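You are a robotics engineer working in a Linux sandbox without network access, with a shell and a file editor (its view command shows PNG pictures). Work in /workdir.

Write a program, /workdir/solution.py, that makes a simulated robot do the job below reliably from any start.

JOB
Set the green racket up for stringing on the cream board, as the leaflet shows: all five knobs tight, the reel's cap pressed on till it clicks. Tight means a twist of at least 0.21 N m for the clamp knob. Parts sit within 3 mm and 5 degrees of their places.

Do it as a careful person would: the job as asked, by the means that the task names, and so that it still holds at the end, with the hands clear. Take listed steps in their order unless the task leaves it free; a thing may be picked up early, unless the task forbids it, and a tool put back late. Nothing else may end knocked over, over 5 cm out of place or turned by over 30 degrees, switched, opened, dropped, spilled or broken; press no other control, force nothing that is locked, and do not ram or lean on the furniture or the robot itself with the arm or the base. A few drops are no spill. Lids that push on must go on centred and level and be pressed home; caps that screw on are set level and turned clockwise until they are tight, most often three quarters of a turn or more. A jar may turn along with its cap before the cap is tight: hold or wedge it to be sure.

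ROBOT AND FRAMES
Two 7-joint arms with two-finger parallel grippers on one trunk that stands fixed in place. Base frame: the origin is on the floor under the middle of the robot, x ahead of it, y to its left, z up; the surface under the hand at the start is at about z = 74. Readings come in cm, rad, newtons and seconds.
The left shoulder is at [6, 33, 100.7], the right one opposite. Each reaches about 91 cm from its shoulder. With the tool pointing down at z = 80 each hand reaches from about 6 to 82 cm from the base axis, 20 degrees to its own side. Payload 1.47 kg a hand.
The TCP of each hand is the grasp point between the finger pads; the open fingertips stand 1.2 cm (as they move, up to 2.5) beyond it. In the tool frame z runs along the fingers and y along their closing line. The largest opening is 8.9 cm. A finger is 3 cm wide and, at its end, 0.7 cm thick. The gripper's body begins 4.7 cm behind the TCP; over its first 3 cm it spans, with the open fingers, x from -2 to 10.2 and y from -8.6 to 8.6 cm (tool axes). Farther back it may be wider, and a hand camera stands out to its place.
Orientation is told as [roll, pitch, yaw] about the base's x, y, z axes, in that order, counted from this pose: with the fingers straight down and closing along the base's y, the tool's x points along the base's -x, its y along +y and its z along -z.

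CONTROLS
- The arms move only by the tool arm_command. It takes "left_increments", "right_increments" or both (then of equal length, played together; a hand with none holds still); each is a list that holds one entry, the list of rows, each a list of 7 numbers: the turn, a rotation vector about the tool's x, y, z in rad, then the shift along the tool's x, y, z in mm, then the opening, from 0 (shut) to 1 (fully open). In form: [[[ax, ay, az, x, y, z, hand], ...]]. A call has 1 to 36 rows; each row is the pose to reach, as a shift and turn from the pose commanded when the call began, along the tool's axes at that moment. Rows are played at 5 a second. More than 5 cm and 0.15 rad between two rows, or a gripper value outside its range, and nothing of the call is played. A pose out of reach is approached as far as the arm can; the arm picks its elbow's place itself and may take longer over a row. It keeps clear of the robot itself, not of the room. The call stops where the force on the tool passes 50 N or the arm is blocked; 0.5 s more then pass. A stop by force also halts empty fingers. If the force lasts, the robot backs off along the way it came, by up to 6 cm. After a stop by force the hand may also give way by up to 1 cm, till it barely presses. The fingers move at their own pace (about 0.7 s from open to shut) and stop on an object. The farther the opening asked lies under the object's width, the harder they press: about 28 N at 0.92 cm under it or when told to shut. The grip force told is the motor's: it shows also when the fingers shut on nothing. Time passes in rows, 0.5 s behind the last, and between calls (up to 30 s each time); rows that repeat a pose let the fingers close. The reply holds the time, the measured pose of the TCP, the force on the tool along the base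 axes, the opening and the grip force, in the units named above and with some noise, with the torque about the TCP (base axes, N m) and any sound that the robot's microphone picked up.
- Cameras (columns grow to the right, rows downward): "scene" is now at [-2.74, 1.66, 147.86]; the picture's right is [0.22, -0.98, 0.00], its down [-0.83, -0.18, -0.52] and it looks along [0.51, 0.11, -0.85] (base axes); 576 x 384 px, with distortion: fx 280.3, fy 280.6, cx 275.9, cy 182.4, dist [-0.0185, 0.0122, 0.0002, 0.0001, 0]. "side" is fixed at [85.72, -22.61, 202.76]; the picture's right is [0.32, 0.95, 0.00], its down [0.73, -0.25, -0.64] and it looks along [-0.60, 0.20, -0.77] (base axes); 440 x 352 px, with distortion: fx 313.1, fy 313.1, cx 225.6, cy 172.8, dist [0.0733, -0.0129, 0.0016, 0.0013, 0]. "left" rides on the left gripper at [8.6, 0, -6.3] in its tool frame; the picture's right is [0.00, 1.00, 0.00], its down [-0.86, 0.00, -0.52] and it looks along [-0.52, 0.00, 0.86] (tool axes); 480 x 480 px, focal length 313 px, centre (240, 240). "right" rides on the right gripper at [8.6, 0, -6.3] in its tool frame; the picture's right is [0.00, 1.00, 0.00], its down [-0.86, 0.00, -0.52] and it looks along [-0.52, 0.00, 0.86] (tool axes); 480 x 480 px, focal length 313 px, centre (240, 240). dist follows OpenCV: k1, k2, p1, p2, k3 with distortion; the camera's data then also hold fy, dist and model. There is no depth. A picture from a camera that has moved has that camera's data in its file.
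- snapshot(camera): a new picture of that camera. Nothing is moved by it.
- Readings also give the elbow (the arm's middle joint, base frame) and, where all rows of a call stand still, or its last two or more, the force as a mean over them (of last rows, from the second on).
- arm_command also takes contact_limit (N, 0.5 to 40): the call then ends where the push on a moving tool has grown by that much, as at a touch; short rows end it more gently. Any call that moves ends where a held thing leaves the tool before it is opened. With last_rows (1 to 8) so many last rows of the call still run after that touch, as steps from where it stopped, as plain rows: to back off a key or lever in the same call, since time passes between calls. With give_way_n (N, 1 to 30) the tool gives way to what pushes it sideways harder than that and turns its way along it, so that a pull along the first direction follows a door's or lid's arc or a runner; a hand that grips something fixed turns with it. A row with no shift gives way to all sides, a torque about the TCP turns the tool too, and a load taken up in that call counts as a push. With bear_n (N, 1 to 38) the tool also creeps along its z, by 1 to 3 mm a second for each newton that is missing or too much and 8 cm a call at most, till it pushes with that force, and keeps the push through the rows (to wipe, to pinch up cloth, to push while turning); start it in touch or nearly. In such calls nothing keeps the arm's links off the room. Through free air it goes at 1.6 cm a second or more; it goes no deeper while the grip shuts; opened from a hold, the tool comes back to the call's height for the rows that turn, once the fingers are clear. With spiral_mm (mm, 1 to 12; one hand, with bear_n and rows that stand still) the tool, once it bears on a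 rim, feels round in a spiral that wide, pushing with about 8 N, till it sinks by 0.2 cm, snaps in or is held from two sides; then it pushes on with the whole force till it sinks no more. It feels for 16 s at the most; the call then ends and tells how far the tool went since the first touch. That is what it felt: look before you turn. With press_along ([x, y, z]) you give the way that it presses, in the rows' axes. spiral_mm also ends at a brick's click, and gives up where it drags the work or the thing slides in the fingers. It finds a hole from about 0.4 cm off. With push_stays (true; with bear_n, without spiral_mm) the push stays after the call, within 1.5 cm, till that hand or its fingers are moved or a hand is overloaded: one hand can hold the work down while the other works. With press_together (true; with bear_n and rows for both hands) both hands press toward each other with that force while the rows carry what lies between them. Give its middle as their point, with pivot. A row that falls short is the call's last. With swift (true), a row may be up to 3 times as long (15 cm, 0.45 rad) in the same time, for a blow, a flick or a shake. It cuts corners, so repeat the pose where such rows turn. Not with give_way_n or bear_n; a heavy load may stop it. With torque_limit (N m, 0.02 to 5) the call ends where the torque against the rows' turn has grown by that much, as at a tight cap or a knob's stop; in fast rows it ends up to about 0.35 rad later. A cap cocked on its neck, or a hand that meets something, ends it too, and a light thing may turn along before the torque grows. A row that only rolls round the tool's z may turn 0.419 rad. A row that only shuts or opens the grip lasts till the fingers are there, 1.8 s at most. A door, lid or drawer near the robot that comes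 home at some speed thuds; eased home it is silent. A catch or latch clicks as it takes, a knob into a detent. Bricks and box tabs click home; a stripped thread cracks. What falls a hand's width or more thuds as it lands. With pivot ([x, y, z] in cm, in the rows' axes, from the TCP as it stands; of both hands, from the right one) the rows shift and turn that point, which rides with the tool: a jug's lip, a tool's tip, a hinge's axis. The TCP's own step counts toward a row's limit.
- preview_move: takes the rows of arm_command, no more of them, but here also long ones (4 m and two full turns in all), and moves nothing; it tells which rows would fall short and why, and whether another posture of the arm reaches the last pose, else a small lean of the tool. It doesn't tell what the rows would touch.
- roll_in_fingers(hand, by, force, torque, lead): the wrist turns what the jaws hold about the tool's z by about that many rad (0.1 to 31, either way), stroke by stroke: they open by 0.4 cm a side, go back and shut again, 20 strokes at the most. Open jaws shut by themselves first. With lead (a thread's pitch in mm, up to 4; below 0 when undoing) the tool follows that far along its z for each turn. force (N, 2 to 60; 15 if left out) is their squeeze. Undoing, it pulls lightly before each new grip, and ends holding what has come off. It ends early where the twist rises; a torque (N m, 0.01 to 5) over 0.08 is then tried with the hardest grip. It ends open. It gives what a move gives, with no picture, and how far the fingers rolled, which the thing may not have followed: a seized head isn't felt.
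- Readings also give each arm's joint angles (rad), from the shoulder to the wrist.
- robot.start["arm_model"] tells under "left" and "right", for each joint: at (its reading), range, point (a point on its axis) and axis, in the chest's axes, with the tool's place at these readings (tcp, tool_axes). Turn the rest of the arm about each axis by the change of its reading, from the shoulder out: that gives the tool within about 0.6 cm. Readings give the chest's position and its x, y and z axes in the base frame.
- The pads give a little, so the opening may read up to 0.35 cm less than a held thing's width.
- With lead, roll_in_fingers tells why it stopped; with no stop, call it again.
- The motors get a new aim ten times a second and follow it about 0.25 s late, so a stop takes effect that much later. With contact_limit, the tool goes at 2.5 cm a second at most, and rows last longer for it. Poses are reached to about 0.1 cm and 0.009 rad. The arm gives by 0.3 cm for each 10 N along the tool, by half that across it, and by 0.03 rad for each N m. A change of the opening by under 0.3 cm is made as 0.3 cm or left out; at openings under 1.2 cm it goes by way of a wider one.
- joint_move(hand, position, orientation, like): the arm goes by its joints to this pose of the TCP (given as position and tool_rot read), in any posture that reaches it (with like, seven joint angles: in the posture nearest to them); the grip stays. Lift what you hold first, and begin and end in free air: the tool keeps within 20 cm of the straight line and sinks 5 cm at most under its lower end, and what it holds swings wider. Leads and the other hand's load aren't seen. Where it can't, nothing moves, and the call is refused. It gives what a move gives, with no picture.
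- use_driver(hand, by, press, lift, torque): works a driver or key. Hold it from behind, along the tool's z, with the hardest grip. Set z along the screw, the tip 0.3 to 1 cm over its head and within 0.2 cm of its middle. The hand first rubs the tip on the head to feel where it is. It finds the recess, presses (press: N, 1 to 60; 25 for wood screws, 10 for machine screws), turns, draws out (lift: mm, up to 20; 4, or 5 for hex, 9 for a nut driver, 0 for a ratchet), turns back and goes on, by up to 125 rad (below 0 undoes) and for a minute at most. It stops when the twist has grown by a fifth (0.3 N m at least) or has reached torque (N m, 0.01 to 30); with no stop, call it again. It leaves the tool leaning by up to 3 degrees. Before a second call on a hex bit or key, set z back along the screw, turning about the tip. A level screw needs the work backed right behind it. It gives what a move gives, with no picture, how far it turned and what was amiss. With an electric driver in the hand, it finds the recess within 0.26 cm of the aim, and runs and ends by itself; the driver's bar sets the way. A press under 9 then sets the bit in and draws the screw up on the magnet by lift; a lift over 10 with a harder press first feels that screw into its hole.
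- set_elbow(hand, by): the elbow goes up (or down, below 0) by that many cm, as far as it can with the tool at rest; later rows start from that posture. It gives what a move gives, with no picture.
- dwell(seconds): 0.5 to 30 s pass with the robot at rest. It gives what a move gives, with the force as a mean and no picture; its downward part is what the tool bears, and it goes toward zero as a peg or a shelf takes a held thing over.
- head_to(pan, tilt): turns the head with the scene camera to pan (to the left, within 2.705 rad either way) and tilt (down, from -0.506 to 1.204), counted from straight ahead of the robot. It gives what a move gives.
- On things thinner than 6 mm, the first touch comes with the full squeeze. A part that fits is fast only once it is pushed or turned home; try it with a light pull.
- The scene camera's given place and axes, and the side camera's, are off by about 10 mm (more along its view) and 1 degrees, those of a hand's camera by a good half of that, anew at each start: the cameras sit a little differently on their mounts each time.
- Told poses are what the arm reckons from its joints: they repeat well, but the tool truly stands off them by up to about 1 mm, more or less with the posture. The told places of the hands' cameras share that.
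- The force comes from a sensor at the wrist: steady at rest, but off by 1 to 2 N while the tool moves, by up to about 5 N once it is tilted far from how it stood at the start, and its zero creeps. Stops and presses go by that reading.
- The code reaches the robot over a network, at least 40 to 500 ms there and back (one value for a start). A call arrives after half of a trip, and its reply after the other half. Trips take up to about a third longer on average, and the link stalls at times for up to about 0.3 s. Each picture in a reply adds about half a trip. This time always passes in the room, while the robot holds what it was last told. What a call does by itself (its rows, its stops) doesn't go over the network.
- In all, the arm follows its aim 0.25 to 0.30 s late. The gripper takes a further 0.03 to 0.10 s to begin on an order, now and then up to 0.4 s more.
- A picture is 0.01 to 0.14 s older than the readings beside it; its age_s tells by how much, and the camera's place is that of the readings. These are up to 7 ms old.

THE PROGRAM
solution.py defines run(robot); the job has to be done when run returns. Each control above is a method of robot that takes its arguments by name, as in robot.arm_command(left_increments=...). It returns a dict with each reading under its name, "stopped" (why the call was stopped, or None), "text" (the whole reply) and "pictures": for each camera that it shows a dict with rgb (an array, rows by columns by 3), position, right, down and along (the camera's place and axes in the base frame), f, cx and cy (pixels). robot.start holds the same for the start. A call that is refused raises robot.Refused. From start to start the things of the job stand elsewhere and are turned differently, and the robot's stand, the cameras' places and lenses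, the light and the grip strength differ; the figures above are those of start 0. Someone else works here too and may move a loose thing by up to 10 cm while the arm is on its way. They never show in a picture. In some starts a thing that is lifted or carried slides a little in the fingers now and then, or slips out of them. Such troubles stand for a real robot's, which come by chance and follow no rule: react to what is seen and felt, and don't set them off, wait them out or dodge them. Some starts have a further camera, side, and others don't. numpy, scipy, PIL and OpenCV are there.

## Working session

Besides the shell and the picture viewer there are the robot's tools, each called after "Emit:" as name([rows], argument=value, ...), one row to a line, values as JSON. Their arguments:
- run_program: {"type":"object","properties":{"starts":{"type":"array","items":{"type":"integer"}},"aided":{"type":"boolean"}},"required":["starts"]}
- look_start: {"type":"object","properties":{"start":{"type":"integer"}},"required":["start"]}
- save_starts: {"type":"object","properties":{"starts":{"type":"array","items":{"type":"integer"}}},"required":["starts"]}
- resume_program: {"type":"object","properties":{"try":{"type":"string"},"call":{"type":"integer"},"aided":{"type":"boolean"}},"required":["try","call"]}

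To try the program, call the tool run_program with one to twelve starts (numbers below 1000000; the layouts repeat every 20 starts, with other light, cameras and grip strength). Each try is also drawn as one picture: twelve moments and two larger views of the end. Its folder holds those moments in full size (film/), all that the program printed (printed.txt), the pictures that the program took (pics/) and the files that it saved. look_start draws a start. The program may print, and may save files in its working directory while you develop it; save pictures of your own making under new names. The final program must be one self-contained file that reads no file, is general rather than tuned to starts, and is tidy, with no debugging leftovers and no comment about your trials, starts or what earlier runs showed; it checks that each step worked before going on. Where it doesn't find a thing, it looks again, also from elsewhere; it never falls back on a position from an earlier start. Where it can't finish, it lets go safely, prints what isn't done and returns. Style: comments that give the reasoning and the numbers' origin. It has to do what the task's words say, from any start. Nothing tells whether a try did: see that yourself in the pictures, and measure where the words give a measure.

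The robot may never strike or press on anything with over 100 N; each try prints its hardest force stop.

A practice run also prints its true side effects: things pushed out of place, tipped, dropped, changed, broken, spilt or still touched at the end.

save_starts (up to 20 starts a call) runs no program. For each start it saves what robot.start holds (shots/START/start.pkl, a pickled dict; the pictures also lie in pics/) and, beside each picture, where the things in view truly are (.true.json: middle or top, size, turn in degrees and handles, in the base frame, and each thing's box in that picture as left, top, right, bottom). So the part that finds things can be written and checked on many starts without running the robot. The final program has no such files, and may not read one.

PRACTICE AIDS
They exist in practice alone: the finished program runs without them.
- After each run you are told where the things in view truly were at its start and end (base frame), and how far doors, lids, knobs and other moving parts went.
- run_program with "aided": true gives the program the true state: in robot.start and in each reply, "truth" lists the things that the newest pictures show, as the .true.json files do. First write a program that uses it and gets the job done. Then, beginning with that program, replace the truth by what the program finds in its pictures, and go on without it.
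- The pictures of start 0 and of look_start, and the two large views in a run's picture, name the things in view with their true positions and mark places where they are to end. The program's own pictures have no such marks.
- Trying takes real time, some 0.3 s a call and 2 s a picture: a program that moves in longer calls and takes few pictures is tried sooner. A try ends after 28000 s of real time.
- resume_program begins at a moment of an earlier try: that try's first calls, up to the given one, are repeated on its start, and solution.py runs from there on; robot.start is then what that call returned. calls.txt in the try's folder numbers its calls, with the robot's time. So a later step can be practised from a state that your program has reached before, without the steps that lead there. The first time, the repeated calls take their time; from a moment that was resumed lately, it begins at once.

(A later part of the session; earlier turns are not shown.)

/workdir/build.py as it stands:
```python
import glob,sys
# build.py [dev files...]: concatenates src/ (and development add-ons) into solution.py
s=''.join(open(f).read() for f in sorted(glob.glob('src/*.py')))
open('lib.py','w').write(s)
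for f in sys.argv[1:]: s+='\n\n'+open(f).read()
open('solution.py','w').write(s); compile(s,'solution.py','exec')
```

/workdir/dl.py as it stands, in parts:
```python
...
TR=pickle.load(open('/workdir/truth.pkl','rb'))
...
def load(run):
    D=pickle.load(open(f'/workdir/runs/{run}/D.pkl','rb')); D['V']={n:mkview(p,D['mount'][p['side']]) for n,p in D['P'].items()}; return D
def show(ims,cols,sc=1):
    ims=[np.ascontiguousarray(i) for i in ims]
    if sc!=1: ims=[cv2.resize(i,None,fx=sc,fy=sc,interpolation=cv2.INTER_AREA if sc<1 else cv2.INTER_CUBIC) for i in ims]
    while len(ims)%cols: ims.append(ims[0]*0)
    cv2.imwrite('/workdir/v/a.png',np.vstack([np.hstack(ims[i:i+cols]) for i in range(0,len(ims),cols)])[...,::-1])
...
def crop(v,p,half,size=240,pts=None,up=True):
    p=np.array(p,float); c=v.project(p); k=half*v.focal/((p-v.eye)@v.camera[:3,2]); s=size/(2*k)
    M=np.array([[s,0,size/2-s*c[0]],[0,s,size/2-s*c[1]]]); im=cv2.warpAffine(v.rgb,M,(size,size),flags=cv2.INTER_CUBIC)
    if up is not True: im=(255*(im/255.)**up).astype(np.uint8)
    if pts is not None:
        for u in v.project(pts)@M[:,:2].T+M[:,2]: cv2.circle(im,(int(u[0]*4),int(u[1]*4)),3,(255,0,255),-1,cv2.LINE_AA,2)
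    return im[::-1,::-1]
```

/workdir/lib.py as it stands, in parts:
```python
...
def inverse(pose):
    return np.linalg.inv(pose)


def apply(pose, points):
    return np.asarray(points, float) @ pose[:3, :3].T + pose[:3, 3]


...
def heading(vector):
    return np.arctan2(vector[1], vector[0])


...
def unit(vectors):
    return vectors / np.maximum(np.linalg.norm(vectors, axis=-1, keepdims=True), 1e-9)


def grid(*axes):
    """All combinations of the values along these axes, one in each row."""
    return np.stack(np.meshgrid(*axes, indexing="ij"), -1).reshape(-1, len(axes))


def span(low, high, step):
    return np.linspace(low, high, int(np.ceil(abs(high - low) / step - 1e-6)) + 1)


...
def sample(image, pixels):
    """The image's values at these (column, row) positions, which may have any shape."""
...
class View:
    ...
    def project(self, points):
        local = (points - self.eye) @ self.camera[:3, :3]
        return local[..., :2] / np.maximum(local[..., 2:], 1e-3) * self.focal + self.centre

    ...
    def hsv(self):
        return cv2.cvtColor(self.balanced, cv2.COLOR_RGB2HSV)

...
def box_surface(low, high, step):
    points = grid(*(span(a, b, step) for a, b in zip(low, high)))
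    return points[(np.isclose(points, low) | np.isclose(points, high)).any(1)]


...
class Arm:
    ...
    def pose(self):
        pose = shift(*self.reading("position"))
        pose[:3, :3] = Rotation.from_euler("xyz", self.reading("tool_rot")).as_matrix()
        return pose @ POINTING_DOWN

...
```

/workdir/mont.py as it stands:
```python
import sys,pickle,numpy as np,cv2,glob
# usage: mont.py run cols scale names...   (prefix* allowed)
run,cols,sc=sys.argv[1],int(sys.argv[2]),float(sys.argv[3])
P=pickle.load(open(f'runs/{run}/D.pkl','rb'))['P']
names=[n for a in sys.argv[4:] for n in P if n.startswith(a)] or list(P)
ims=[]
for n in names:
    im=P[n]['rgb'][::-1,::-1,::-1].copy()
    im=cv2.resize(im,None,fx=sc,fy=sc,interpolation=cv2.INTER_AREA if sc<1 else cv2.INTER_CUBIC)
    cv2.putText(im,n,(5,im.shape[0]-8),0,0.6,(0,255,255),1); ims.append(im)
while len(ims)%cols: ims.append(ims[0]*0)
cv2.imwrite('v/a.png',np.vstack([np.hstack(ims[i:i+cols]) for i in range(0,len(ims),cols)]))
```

```bash
cd /workdir && cat dev_phys.py dev_x.py; head -c 2500 tr.txt; python3 -c "
import pickle
T=pickle.load(open('truth.pkl','rb')); print(type(T), len(T)); 
for t in T[1]: print(t)
"
```

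```text
def say(d,a,tag):
    r=d.link.readings; log(tag,r['clock'],a.pose[:3,3].round(2),'F',a.reading('ft_force'),'T',a.reading('torque'),'w',a.width,a.reading('grip_force'),(r['stopped'] or '')[:70],{k:v for k,v in r.items() if not any(s in k for s in('position','tool_rot','ft_force','_torque','grip_','joint','elbow','chest','head pan','text','truth','pictures','clock','stopped','mean force'))})
def tool_at(xy,z,yaw,pitch,w):
    T=shift(xy[0],xy[1],z)@turn(z=yaw)@turn(y=pitch)@POINTING_DOWN; return T@shift(z=-tip_reach(w))
def pick(d,a,xy,base,h,w,yaw,pitch=0):
    T=tool_at(xy,base+h,yaw,pitch,w); a.set_fingers(w+1.6); d.travel(a,raised(T,1.2)); a.settle(raised(T,1.0)); a.line(T,.5,contact_limit=6); a.settle(T); a.set_fingers(0)
    return inverse(a.pose)@shift(xy[0],xy[1],base)@turn(z=yaw)
def put(d,a,stud,seat,held,yaw,tag,top=None):
    P=placed(turn(z=yaw),apply(d.board,(*stud,0))); top=STUD_TOPS[stud]; T=lambda z:raised(P,z)@inverse(held)
    d.travel(a,T(top+4)); d.snap(a,tag+'_hover'); a.settle(T(top+.4)); a.line(T(seat-.4),.25,contact_limit=6)
    z=lambda:(a.pose@held)[2,3]-d.board[2,3]
    say(d,a,f'{tag} bottom {z():.2f} seat {seat}'); return z,T
def let(d,a,w): a.set_fingers(w+1.2); a.glide(raised(a.pose,7))
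def strokes(d,a,held,T,z,lean):
    # held: part in tool; turn clockwise seen from above
    axis=(a.pose@held)[:3,3].copy(); total=0
    def pose(yaw,zz): return placed(turn(z=yaw),(axis[0],axis[1],d.board[2,3]+zz))@inverse(held)
    def play(yaws,zs,ops,**kw):
        back=inverse(a.pose); y0=heading((a.pose@held)[:3,0]); rows=[]
        ax=back[:3,:3]@UP
        for y,zz,o in zip(yaws,zs,ops):
            Q=back@pose(y,zz); v=rotation_vector(Q); want=ax*(y-yaws[0]+wrap(yaws[0]-y0))
            n=np.linalg.norm(v)
            if np.linalg.norm(want)>2.5: v=min((v/n*(n+2*np.pi*k) for k in(-1,0,1)),key=lambda u:np.linalg.norm(u-want))
            rows.append([*map(float,v),*map(float,10*Q[:3,3]),o/8.9])
        a.opening=ops[-1]; return d.link.call('arm_command',**{a.side+'_increments':[rows]},**kw)
    y0=heading((a.pose@held)[:3,0]); sweep=2.4 if lean else 2.8; zz=z(); st=.13 if lean else .2
    for i in range(30):
        n=int(sweep/st)+1; ys=y0-np.linspace(0,sweep,n+1)[1:]
        r=play(ys,zz-(y0-ys)*.125/6.283,[0]*n,torque_limit=.25,**({'bear_n':4} if i==0 else {}))
        got=(y0-heading((a.pose@held)[:3,0]))%6.283; total+=got; say(d,a,f'stroke {i} {total:.1f} z {z():.2f}')
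        if i==0:
            zz=z(); a.line(raised(a.pose,.5),.1,contact_limit=4); say(d,a,f'pull z {z():.2f}'); a.settle(pose(y0-got,zz)); say(d,a,f'back z {z():.2f}')
        else: zz-=got*.125/6.283
        if r['stopped'] and i>3:
            a.rest(); say(d,a,'rest')
            y=y0-got
            for k in range(14):
                y-=.12; play([y],[zz],[0]); say(d,a,f'more {k}')
            break
        a.set_fingers(4.1); n=int(got/st)+1; play(np.linspace(y0-got,y0,n+1)[1:],[zz]*n,[4.1]*n); a.set_fingers(0)
def physics(robot,variant):
    d=D(robot); d.first(); H=np.pi/2
    if variant==0:
        a=d.A['left']; d.calibrate('left')
        held=pick(d,a,(29.74,63.17),74,.8,5.8,H); z,T=put(d,a,SPINDLE,0,held,H,'reel'); let(d,a,5.8)
        held=pick(d,a,(47.37,57.22),74.8,.17,2.8,H); z,T=put(d,a,SPINDLE,3,held,H,'ring'); let(d,a,2.8)
        held=pick(d,a,(44.45,69.53),74.8,.3,1.8,H); z,T=put(d,a,SPINDLE,3.9,held,H,'cap')
        for f in (4,8,14,20,28,36):
            a.play([a.pose]*8,bear_n=f); say(d,a,f'bear {f} z {z():.2f}'); log(d.link.readings['text'][:300] if f==36 else '')
        d.snap(a,'cap_in'); let(d,a,1.8); p=apply(d.board,(*SPINDLE,4.5)); d.around(a,p,17,(-1.5,1.5),(.9,.9),'capv')
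        a.set_fingers(0); d.travel(a,tool_at(p,d.board[2,3]+6.5,H,0,0)); a.line(raised(a.pose,-1.5),.2,contact_limit=5); say(d,a,'tip')
        for f in (10,20,30,38): a.play([a.pose]*8,bear_n=f); say(d,a,f'tip {f}')
        a.glide(raised(a.pose,6)); a.set_fingers(8.9); d.around(a,p,17,(1.5,),(.9,),'capw')
    if variant in(1,2):
        d.park('left'); a=d.A['right']; d.calibrate('right'); S=HEAD_STUDS[1]; lean=.25 if variant==2 else 0
        held=pick(d,a,(38.3,-9.1),74.8,1.9,3.4,np.pi,lean); z,T=put(d,a,S,0,held,np.pi+.5,'post'); let(d,a,3.4)
        held=pick(d,a,(26.7,-14.9),74.8,.2+1.5*np.sin(lean),3.4,np.pi,lean); z,T=put(d,a,S,4.6,held,np.pi+.5,'pad'); let(d,a,3.4)
        held=pick(d,a,(32.5,-9.1),74.8,.6,3.1,np.pi,lean); z,T=put(d,a,S,6.0,held,np.pi+.5+1.3,'knob')
        strokes(d,a,held,T,z,lean); let(d,a,3.1); d.around(a,apply(d.board,(*S,5)),17,(-1.5,1.5),(.9,.9),'knobv')
    if variant==3:
        d.park('left'); a=d.A['right']; d.calibrate('right'); p=np.array([56.5,3.4-21.4+23,77.15])
        for roll,pitch in ((.45,0),(0,.5),(.35,.35)):
            T=shift(*p)@turn(y=-roll)@turn(z=-H)@turn(y=-pitch*0+0)@POINTING_DOWN
            T=shift(*p)@turn(y=-roll)@turn(z=-H)@turn(y=pitch)@POINTING_DOWN@shift(z=.78-tip_reach(.7))
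            a.set_fingers(2.6); d.travel(a,raised(T,1.5)); a.line(T,.5,contact_limit=6); a.settle(T); a.set_fingers(0); say(d,a,'racket'); a.glide(raised(T,8),1); a.rest(); say(d,a,'up')
            log([ (t['centre'],t['yaw'],t['tilt'],t['size']) for t in d.link.robot.snapshot(camera='scene')['truth'] if 'racket' in t['name']]); d.snap(a,f'rk{roll}')
            a.glide(raised(T,1),1); a.line(raised(T,-.3),.25,contact_limit=4); say(d,a,'down'); let(d,a,1.4)
    d.save(); print('done')
def run(robot):
    s=int(os.getcwd().split('start')[-1])
    if s%20==0: physics(robot,s//20)
    else: collect(robot)
def run(robot):
    st=pickle.load(open('/workdir/shots/0/start.pkl','rb')); robot.start['arm_model']=st['arm_model']
    d=D(robot); a=d.A['right']; a.opening=5.0; d.boards={}; n=[0]
    def S(tag):
        say(d,a,tag); d.snap(a,f'{n[0]}{tag}'); n[0]+=1; d.save(); log([(t['centre']) for t in d.link.readings.get('truth',[]) if 'pad' in t['name']])
    S('above'); T=tool_at((26.7,-14.9),75.0,np.pi,0,3.4)
    try:
        a.glide(raised(T,4)); S('4cm'); a.glide(raised(T,1.2)); S('1cm'); a.settle(raised(T,1.0)); S('set'); a.line(T,.5,contact_limit=6); S('down')
    except Trouble as e: log(e)
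start 0
    brake ring [47.4, 57.2, 75.2] [2.8, 2.8, 0.9] -101.0 0 
    clamp knob [32.5, -14.9, 75.7] [3.2, 3.2, 1.9] 90.0 0 
    clamp knob [32.5, -9.1, 75.7] [3.2, 3.2, 1.9] 90.0 0 
    clamp pad [23.8, -8.8, 75.3] [3.4, 3.4, 1.0] -117.0 0 
    clamp pad [24.3, -21.6, 75.3] [3.4, 3.4, 1.0] 81.0 0 
    clamp pad [26.7, -14.9, 75.3] [3.4, 3.4, 1.0] -90.0 0 
    clamp pad [33.4, -36.9, 74.5] [3.4, 3.4, 1.0] -144.0 0 
    frame post [38.3, -20.7, 77.1] [3.4, 3.4, 4.6] -90.0 0 
    frame post [38.3, -9.1, 77.1] [3.4, 3.4, 4.6] -90.0 0 
    frame post [39.3, -14.8, 77.1] [3.4, 3.4, 4.6] 134.0 0 
    frame post [40.4, -32.7, 75.6] [3.4, 3.4, 4.6] 171.0 90 
    part-strung racket [56.5, 3.4, 77.1] [66.8, 21.7, 2.4] -90.0 0 
    shaft bar [52.5, 63.0, 75.4] [2.6, 7.2, 1.2] -90.0 0 
    shaft saddle [56.3, 55.9, 77.0] [3.4, 7.2, 4.4] -47.0 0 
    string reel [29.7, 63.2, 75.5] [5.8, 5.8, 3.0] 18.0 0 
    stringing board [37.3, 22.1, 78.3] [51.0, 27.0, 8.6] -93.0 0 
start 1
    brake ring [57.3, 54.4, 74.4] [2.8, 2.8, 0.9] -107.0 0 
    clamp knob [57.5, -24.9, 75.7] [3.2, 3.2, 1.9] 90.0 0 
    clamp knob [57.5, -19.1, 75.7] [3.2, 3.2, 1.9] 90.0 0 
    clamp pad [48.4, -16.3, 75.2] [3.4, 3.4, 1.0] 178.0 27 
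    clamp pad [48.8, -28.8, 75.3] [3.4, 3.4, 1.0] -38.0 0 
    clamp pad [51.3, -21.9, 75.3] [3.4, 3.4, 1.0] 71.0 0 
    clamp pad [53.6, -45.0, 74.5] [3.4, 3.4, 1.0] 27.0 0 
    frame post [63.3, -36.5, 77.1] [3.4, 3.4, 4.6] -90.0 0 
    frame post [63.3, -30.7, 77.1] [3.4, 3.4, 4.6] -90.0 0 
    frame post [63.3, -24.9, 77.1] [3.4, 3.4, 4.6] -90.0 0 
    frame post [63.3, -19.1, 77.1] [3.4, 3.4, 4.6] -90.0 0 
    part-strung racket [79.1, -3.6, 77.1] [66.8, 21.7, 2.4] -90.0 0 
    shaft bar [77.5, 53.0, 75.4] [2.6, 7.2, 1.2] -90.0 0 
    shaft saddle [81.3, 61.5, 77.0] [3.4, 7.2, 4.4] 66.0 0 
    string reel [72.7, 45.5, 76.3] [5.8, 5.8, 3.0] -176.0 0 
    stringing board [60.6, 13.1, 78.3] [51.0, 27.0, 8.6] -87.0 0 
start 2
    brake ring [48.8, 48.2, 74.4] [2.8, 2.8, 0.9] -79.0 0 
    clamp knob [42.5, -19.9, 75.7] [3.2, 3.2, 1.9] 90.0 0 
    clamp knob [42.5, -11.3, 75.7] [3.2, 3.2, 1.9] -10.0 0 
    clamp pad [33.2, -33.1, 75.2] [3.4, 3.4, 1.0] 55.0 26 
    clamp pad [34.5, -25.3, 75.3] [3.4, 3.4, 1.0] -180.0 0 
    clamp pad [36.7, -15.2, 75.3] [3.4, 3.4, 1.0] -139.0 0 
    clamp pad [48.3, -43.8, 74.5] [3.4, 3.4, 1.0] 161.0 0 
    frame post [48.2, -33.0, 77.1] [3.4, 3.4, 4.6] -111.0 0 
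    frame post [48.3, -25.7, 77.1] [3.4, 3.4, 4.6] -90.0 0 
    fra<class 'dict'> 20
('brake ring', array([57.3, 54.4, 74.4]), -107.0, 0.0)
('clamp knob', array([ 57.5, -24.9,  75.7]), 90.0, 0.0)
('clamp knob', array([ 57.5, -19.1,  75.7]), 90.0, 0.0)
('clamp pad', array([ 48.4, -16.3,  75.2]), 178.0, 27.0)
('clamp pad', array([ 48.8, -28.8,  75.3]), -38.0, 0.0)
('clamp pad', array([ 51.3, -21.9,  75.3]), 71.0, 0.0)
('clamp pad', array([ 53.6, -45. ,  74.5]), 27.0, 0.0)
('frame post', array([ 63.3, -36.5,  77.1]), -90.0, 0.0)
('frame post', array([ 63.3, -30.7,  77.1]), -90.0, 0.0)
('frame post', array([ 63.3, -24.9,  77.1]), -90.0, 0.0)
('frame post', array([ 63.3, -19.1,  77.1]), -90.0, 0.0)
('part-strung racket', array([79.1, -3.6, 77.1]), -90.0, 0.0)
('shaft bar', array([77.5, 53. , 75.4]), -90.0, 0.0)
('shaft saddle', array([81.3, 61.5, 77. ]), 66.0, 0.0)
('string reel', array([72.7, 45.5, 76.3]), -176.0, 0.0)
('stringing board', array([60.6, 13.1, 78.3]), -87.0, 0.0)
```

```bash
cd /workdir && python3 mont.py 013_start1 5 0.66 ls rs && ls runs/013_start1 && python3 -c "
from dl import *
D=load('013_start1'); print(list(D['V']))"
```

```text
D.pkl
calls.txt
film
film.png
log.txt
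pics
printed.txt
solution.py
['first', 'lb0', 'lb1', 'lb2', 'lb3', 'lb4', 'ls0', 'ls1', 'ls2', 'ls3', 'ls4', 'lr0', 'lr1', 'lr2', 'rb0', 'rb1', 'rb2', 'rb3', 'rb4', 'rs0', 'rs1', 'rs2', 'rs3', 'rs4', 'rr0', 'rc1_0', 'rc1_1', 'rc1_2']
```

View /workdir/v/a.png

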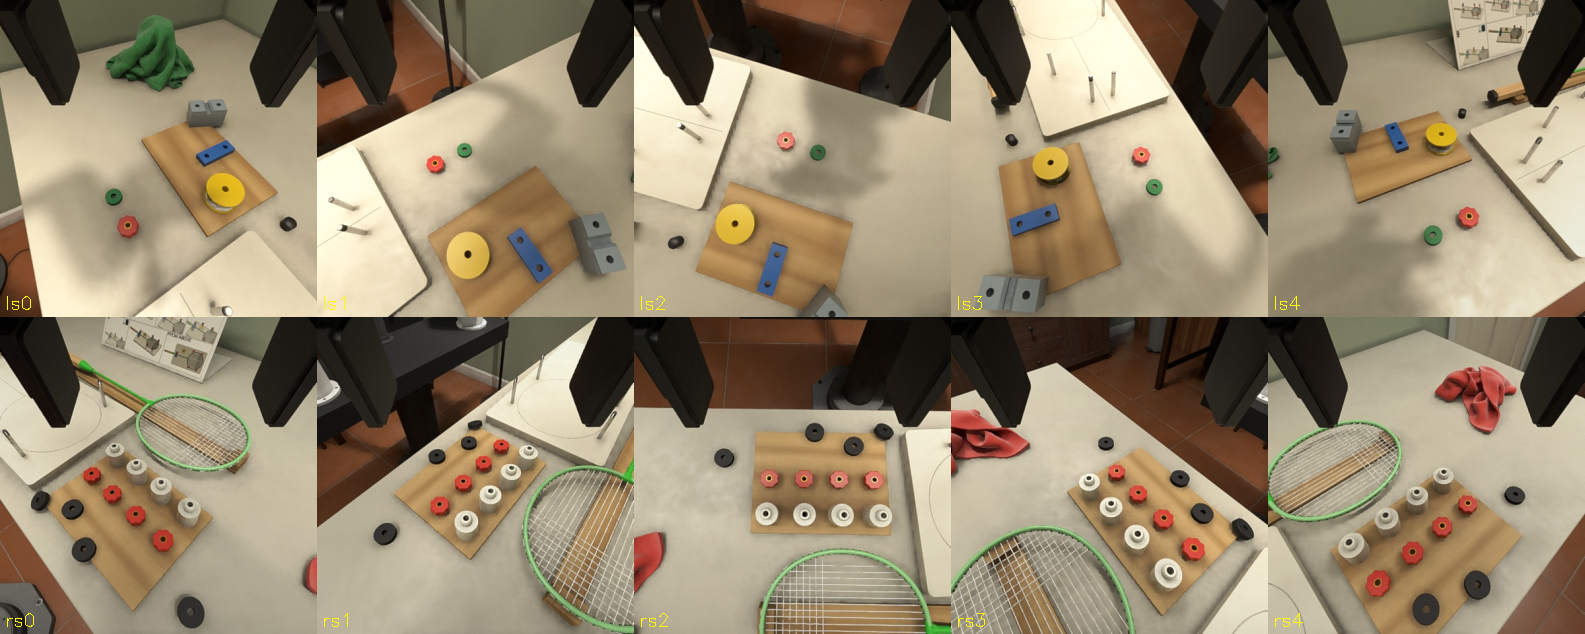

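```bash
cd /workdir && cat > q1.py <<'E'
from dl import *
ims=[]
for run,s in (('013_start1',1),('013_start5',5)):
    D=load(run); c=[t[1] for t in TR[s] if 'saddle' in t[0]][0]
    for n in ('ls0','ls1','ls3','ls4'):
        if n in D['V']: ims.append(crop(D['V'][n],c,5,360))
show(ims,4)
for s in (1,5,6,9,14,15,16,19):
    D=load(f'013_start{s}'); print(s,[n for n in D['V'] if n[1]=='c' and n.endswith('0')],[(t[0][-6:],t[1].round(0).tolist(),t[3]) for t in TR[s] if t[3]>0],len(D['truth']))
print(D['truth'][0])
E
python3 q1.py
```

```text
1 ['rc1_0'] [('mp pad', [48.0, -16.0, 75.0], 27.0)] 448
5 ['lc1_0', 'rc1_0', 'rc2_0', 'rc3_0'] [('p knob', [43.0, -20.0, 75.0], 44.0), ('mp pad', [37.0, -45.0, 75.0], 25.0), ('e post', [53.0, -30.0, 77.0], 23.0), ('saddle', [57.0, 59.0, 77.0], 13.0)] 656
6 ['rc1_0'] [('p knob', [36.0, -5.0, 75.0], 48.0)] 512
9 ['lc1_0', 'rc1_0'] [('p knob', [31.0, -38.0, 76.0], 90.0), ('g reel', [42.0, 51.0, 76.0], 12.0)] 560
14 ['lc1_0', 'lc2_0', 'rc1_0'] [('e post', [68.0, -39.0, 77.0], 24.0), ('saddle', [77.0, 64.0, 77.0], 11.0), ('g reel', [66.0, 49.0, 76.0], 15.0)] 544
15 ['rc1_0', 'rc2_0', 'rc3_0'] [('mp pad', [32.0, -24.0, 75.0], 26.0), ('e post', [54.0, -30.0, 76.0], 90.0)] 608
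16 ['rc1_0', 'rc2_0'] [('mp pad', [33.0, -10.0, 75.0], 30.0), ('e post', [55.0, -31.0, 76.0], 90.0)] 560
19 ['rc1_0', 'rc2_0'] [('mp pad', [48.0, -20.0, 75.0], 21.0), ('mp pad', [48.0, -38.0, 75.0], 28.0)] 464
{'name': 'stringing board', 'centre': [62.7, 13.5, 78.3], 'size': [51.0, 27.0, 8.6], 'yaw': -88.0, 'tilt': 0, 'foot_top_z': [74.0, 82.6]}
```

View /workdir/v/a.png

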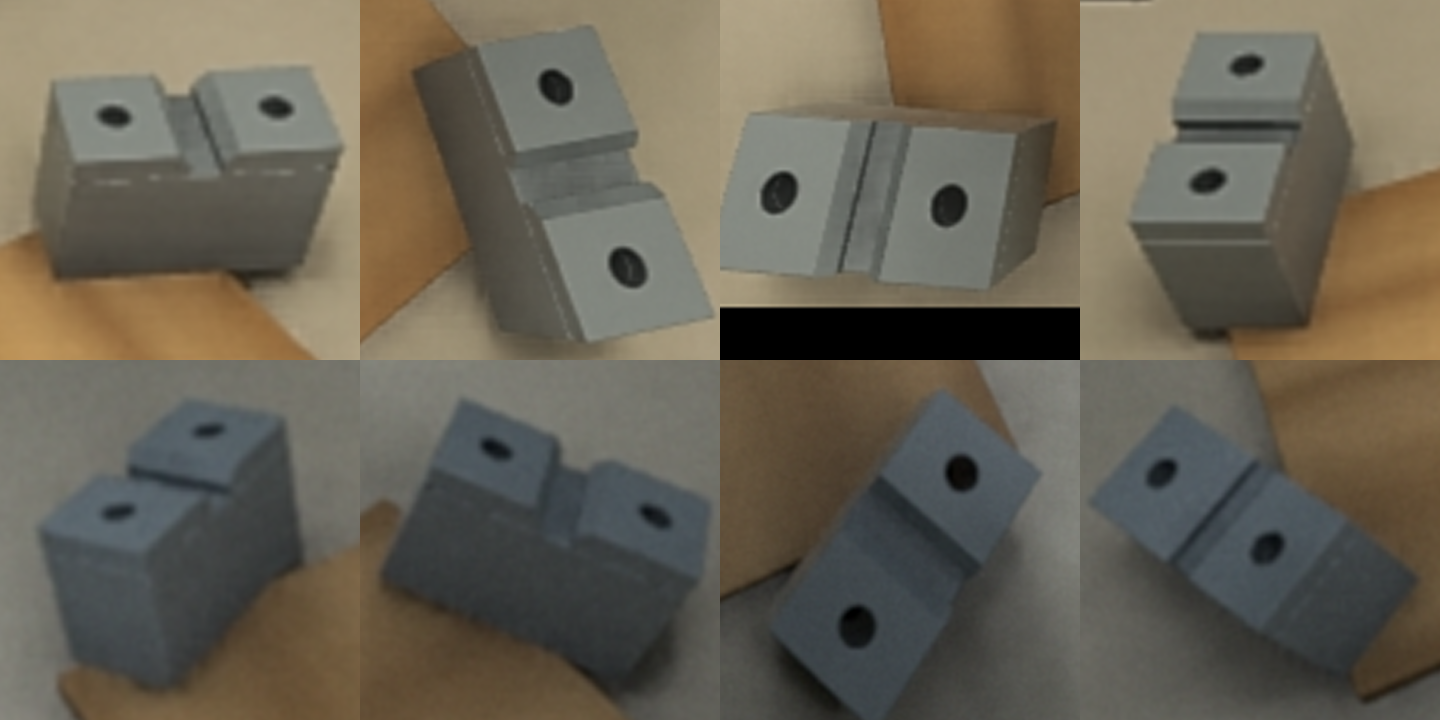

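```bash
cd /workdir && cat > src/40_shapes.py <<'E'


# ------------------------------------------------------------------------------ the parts

def circle(radius, height, spacing, x=0.0):
    """Points on a level circle, with their tangents."""
    angles = np.linspace(0, 2 * np.pi, max(int(2 * np.pi * radius / spacing), 8), endpoint=False)
    cos, sin, zero = np.cos(angles), np.sin(angles), 0 * angles
    return np.c_[x + radius * cos, radius * sin, zero + height, -sin, cos, zero]


def segment(start, end, spacing):
    """Points on a straight edge, with their tangents."""
    start, way = np.array(start, float), np.subtract(end, start)
    count = int(np.linalg.norm(way) / spacing) + 1
    return np.c_[start + way * ((np.arange(count) + 0.5) / count)[:, None], np.tile(unit(way), (count, 1))]


class Shape:
    """A kind of part, made of drums (radius, bottom, top) and blocks (low corner, high corner).
    Its frame has its origin in the middle of its underside as it is mounted, and z along its bore.
    A hole is (x, height, radius); `colour` holds the ranges of hue, saturation and brightness."""

    def __init__(self, name, count, colour, drums=(), blocks=(), holes=(), two_sided=False):
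        self.name, self.count, self.colour = name, count, colour
        self.drums, self.blocks, self.two_sided = drums, blocks, two_sided
        boxes = np.array([((-r, -r, a), (r, r, b)) for r, a, b in drums] + list(blocks), float)
        self.lows, self.highs = boxes[:, 0], boxes[:, 1]
        self.height, self.width = self.highs[:, 2].max(), 2 * self.highs[:, 1].max()
        self.middle = np.array([0, 0, self.height / 2])
        self.spacing = 0.1 * np.linalg.norm(self.highs.max(0) - self.lows.min(0)) ** 0.75
        lines = [circle(r, z, self.spacing) for r, *ends in drums for z in ends]
        for low, high in blocks:
            lines += [segment(a, b, self.spacing) for a, b in itertools.combinations(grid(*zip(low, high)), 2)
                      if (a != b).sum() == 1]
        self.lines = np.vstack(lines + [circle(r, z, 0.6 * self.spacing, x) for x, z, r in holes])
        self.is_hole = np.arange(len(self.lines)) >= sum(map(len, lines))
        skin = [box_surface(low, high, 0.2) for low, high in blocks]
        for radius, bottom, top in drums:
            skin += [circle(radius, z, 0.2)[:, :3] for z in span(bottom, top, 0.2)]
            skin += [circle(r, z, 0.2)[:, :3] for r in span(0, radius, 0.2) for z in (bottom, top)]
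        self.skin = np.vstack(skin)
        self.reach = np.linalg.norm(self.skin - self.middle, axis=1).max()

    def crossings(self, points, ways):
        """How far along each ray it enters and leaves each solid. The solids are shrunk a
        little, so that a ray which only grazes an edge misses them."""
        points, ways = points[:, None], ways[:, None] + 1e-9
        first, second = (self.lows + 0.03 - points) / ways, (self.highs - 0.03 - points) / ways
        enter, leave = np.minimum(first, second).max(2), np.maximum(first, second).min(2)
        if self.drums:
            flat = (ways[..., :2] ** 2).sum(2)
            nearest = -(points[..., :2] * ways[..., :2]).sum(2) / flat
            half = nearest ** 2 - ((points[..., :2] ** 2).sum(2) - (self.highs[:, 0] - 0.03) ** 2) / flat
            half = np.sign(half) * np.sqrt(np.abs(half))
            enter, leave = np.maximum(enter, nearest - half), np.minimum(leave, nearest + half)
        return enter, leave

    def edges(self, pose, eye):
        """The points and tangents of the edges seen from `eye`, and a weight for each: the outline
        and the holes always show, an edge between two faces only if the light falls well."""
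        eye, lines = apply(inverse(pose), eye), [self.lines]
        for radius, bottom, top in self.drums:
            spread = np.arccos(min(radius / max(np.hypot(*eye[:2]), 1e-6), 1))
            for angle in heading(eye) + np.array([spread, -spread]):
                x, y = radius * np.cos(angle), radius * np.sin(angle)
                lines.append(segment((x, y, bottom), (x, y, top), self.spacing))
        lines = np.vstack(lines)
        ways = unit(eye - lines[:, :3])
        enter, leave = self.crossings(lines[:, :3], ways)
        hidden = (leave > np.maximum(enter, 0)).any(1)
        weights = np.where((enter < np.minimum(leave, 0)).any(1), 0.4, 1.0)
        weights[:len(self.is_hole)][self.is_hole] = 1.0
        # An edge that is seen nearly end on covers few pixels.
        weights *= np.linalg.norm(np.cross(ways, lines[:, 3:]), axis=1)
        seen = ~hidden & (weights > 0.12)
        return apply(pose, lines[seen, :3]), lines[seen, 3:] @ pose[:3, :3].T, weights[seen]


def painted(hsv, colour):
    (hue, hue_range), (least, most), (darkest, brightest) = colour
    return ((np.abs((hsv[..., 0] - hue + 180) % 360 - 180) <= hue_range) & (hsv[..., 1] >= least)
            & (hsv[..., 1] <= most) & (hsv[..., 2] >= darkest) & (hsv[..., 2] <= brightest))


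BLACK = (0, 180), (0, 0.6), (0, 0.36)
GREEN = (130, 40), (0.25, 1), (0.12, 9)
WOOD = (28, 14), (0.25, 0.75), (0.25, 9)

POST = Shape("post", 4, ((0, 180), (0, 0.22), (0.35, 9)), drums=[(1.7, 0, 3.53), (0.9, 3.53, 4.6)],
             holes=[(0, 0, 0.42), (0, 4.6, 0.42)])
PAD = Shape("pad", 4, BLACK, drums=[(1.7, 0, 1.0)], holes=[(0, 0, 0.43), (0, 1.0, 0.43)], two_sided=True)
KNOB = Shape("knob", 5, ((0, 14), (0.3, 1), (0.2, 9)), drums=[(0.8, 0, 0.7), (1.5, 0.7, 1.85)],
             holes=[(0, 0, 0.39), (0, 1.85, 0.39)])
SADDLE = Shape("saddle", 1, ((210, 40), (0.06, 0.42), (0.2, 0.95)),
               blocks=[((-3.6, -1.7, 0), (3.6, 1.7, 3.64)), ((-3.6, -1.7, 3.64), (-0.74, 1.7, 4.4)),
                       ((0.74, -1.7, 3.64), (3.6, 1.7, 4.4))],
               holes=[(x, z, 0.46) for x in (-2.2, 2.2) for z in (0, 4.4)])
BAR = Shape("bar", 1, ((218, 22), (0.42, 1), (0.15, 9)), blocks=[((-3.6, -1.3, 0), (3.6, 1.3, 1.2))],
            holes=[(x, z, 0.46) for x in (-2.2, 2.2) for z in (0, 1.2)], two_sided=True)
REEL = Shape("reel", 1, ((50, 11), (0.42, 1), (0.3, 9)), drums=[(2.9, 0, 0.3), (2.4, 0.3, 2.7), (2.9, 2.7, 3.0)],
             holes=[(0, 0, 0.5), (0, 3.0, 0.5)], two_sided=True)
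RING = Shape("ring", 1, GREEN, drums=[(1.4, 0, 0.87)], holes=[(0, 0, 0.43), (0, 0.87, 0.43)], two_sided=True)
CAP = Shape("cap", 1, BLACK, drums=[(0.9, 0, 1.55), (0.6, 1.55, 1.8)], holes=[(0, 0, 0.42)])
SHAPES = POST, SADDLE, BAR, PAD, KNOB, REEL, RING, CAP
E
cat > q2.py <<'E'
from dl import *
S={'brake ring':RING,'clamp knob':KNOB,'clamp pad':PAD,'frame post':POST,'shaft bar':BAR,'shaft saddle':SADDLE,'string reel':REEL}
acc={k:[] for k in S}
for s in (1,5,6,9,14,15,16,19):
    D=load(f'013_start{s}'); seen=[]
    for t in D['truth']:
        if t['name'] not in S or t['tilt']>3 or any(np.linalg.norm(np.subtract(t['centre'],c))<1 for c in seen): continue
        seen.append(t['centre']); sh=S[t['name']]
        p=np.array(t['centre'])+(0,0,sh.height/2-(1.07 if sh is POST else 0))
        pts=p+circle({SADDLE:1.3,BAR:.6,REEL:1.8,POST:1.3}.get(sh,.95),0,.5)[:,:3]
        for n,v in D['V'].items():
            if n[1] not in 'sc': continue
            u=v.project(pts)
            if sample(v.free,u).min()<1: continue
            acc[t['name']].append(np.median(sample(np.c_['2',((v.hsv[...,:1]+60)%360)-60,v.hsv[...,1:]],u),axis=0))
for k,a in acc.items(): print(k,len(a)); print(np.percentile(a,[1,5,50,95,99],axis=0).T)
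E
python3 build.py && python3 q2.py
```

```text
brake ring 42
[[136.43 140.21 144.37 146.31 147.93]
 [  0.41   0.46   0.5    0.55   0.55]
 [  0.43   0.46   0.59   0.75   0.78]]
clamp knob 112
[[-7.75 -4.07  1.3   2.59  2.98]
 [ 0.36  0.42  0.71  0.8   0.81]
 [ 0.79  0.89  1.03  1.14  1.17]]
clamp pad 191
[[ 31.98 211.33 227.48 235.45 241.16]
 [  0.07   0.08   0.11   0.14   0.23]
 [  0.2    0.26   0.3    0.36   0.4 ]]
frame post 198
[[ 85.47 182.9  214.69 222.22 226.04]
 [  0.01   0.02   0.03   0.05   0.06]
 [  0.86   0.93   1.11   1.22   1.27]]
shaft bar 50
[[218.08 218.29 219.98 223.03 225.  ]
 [  0.45   0.49   0.65   0.73   0.74]
 [  0.66   0.67   0.8    0.94   1.18]]
shaft saddle 30
[[210.92 211.29 213.79 216.24 217.22]
 [  0.16   0.17   0.2    0.21   0.22]
 [  0.53   0.58   0.74   0.96   1.04]]
string reel 32
[[46.75 46.92 48.37 50.33 50.43]
 [ 0.44  0.49  0.65  0.84  0.85]
 [ 0.85  0.88  1.07  1.23  1.37]]
```

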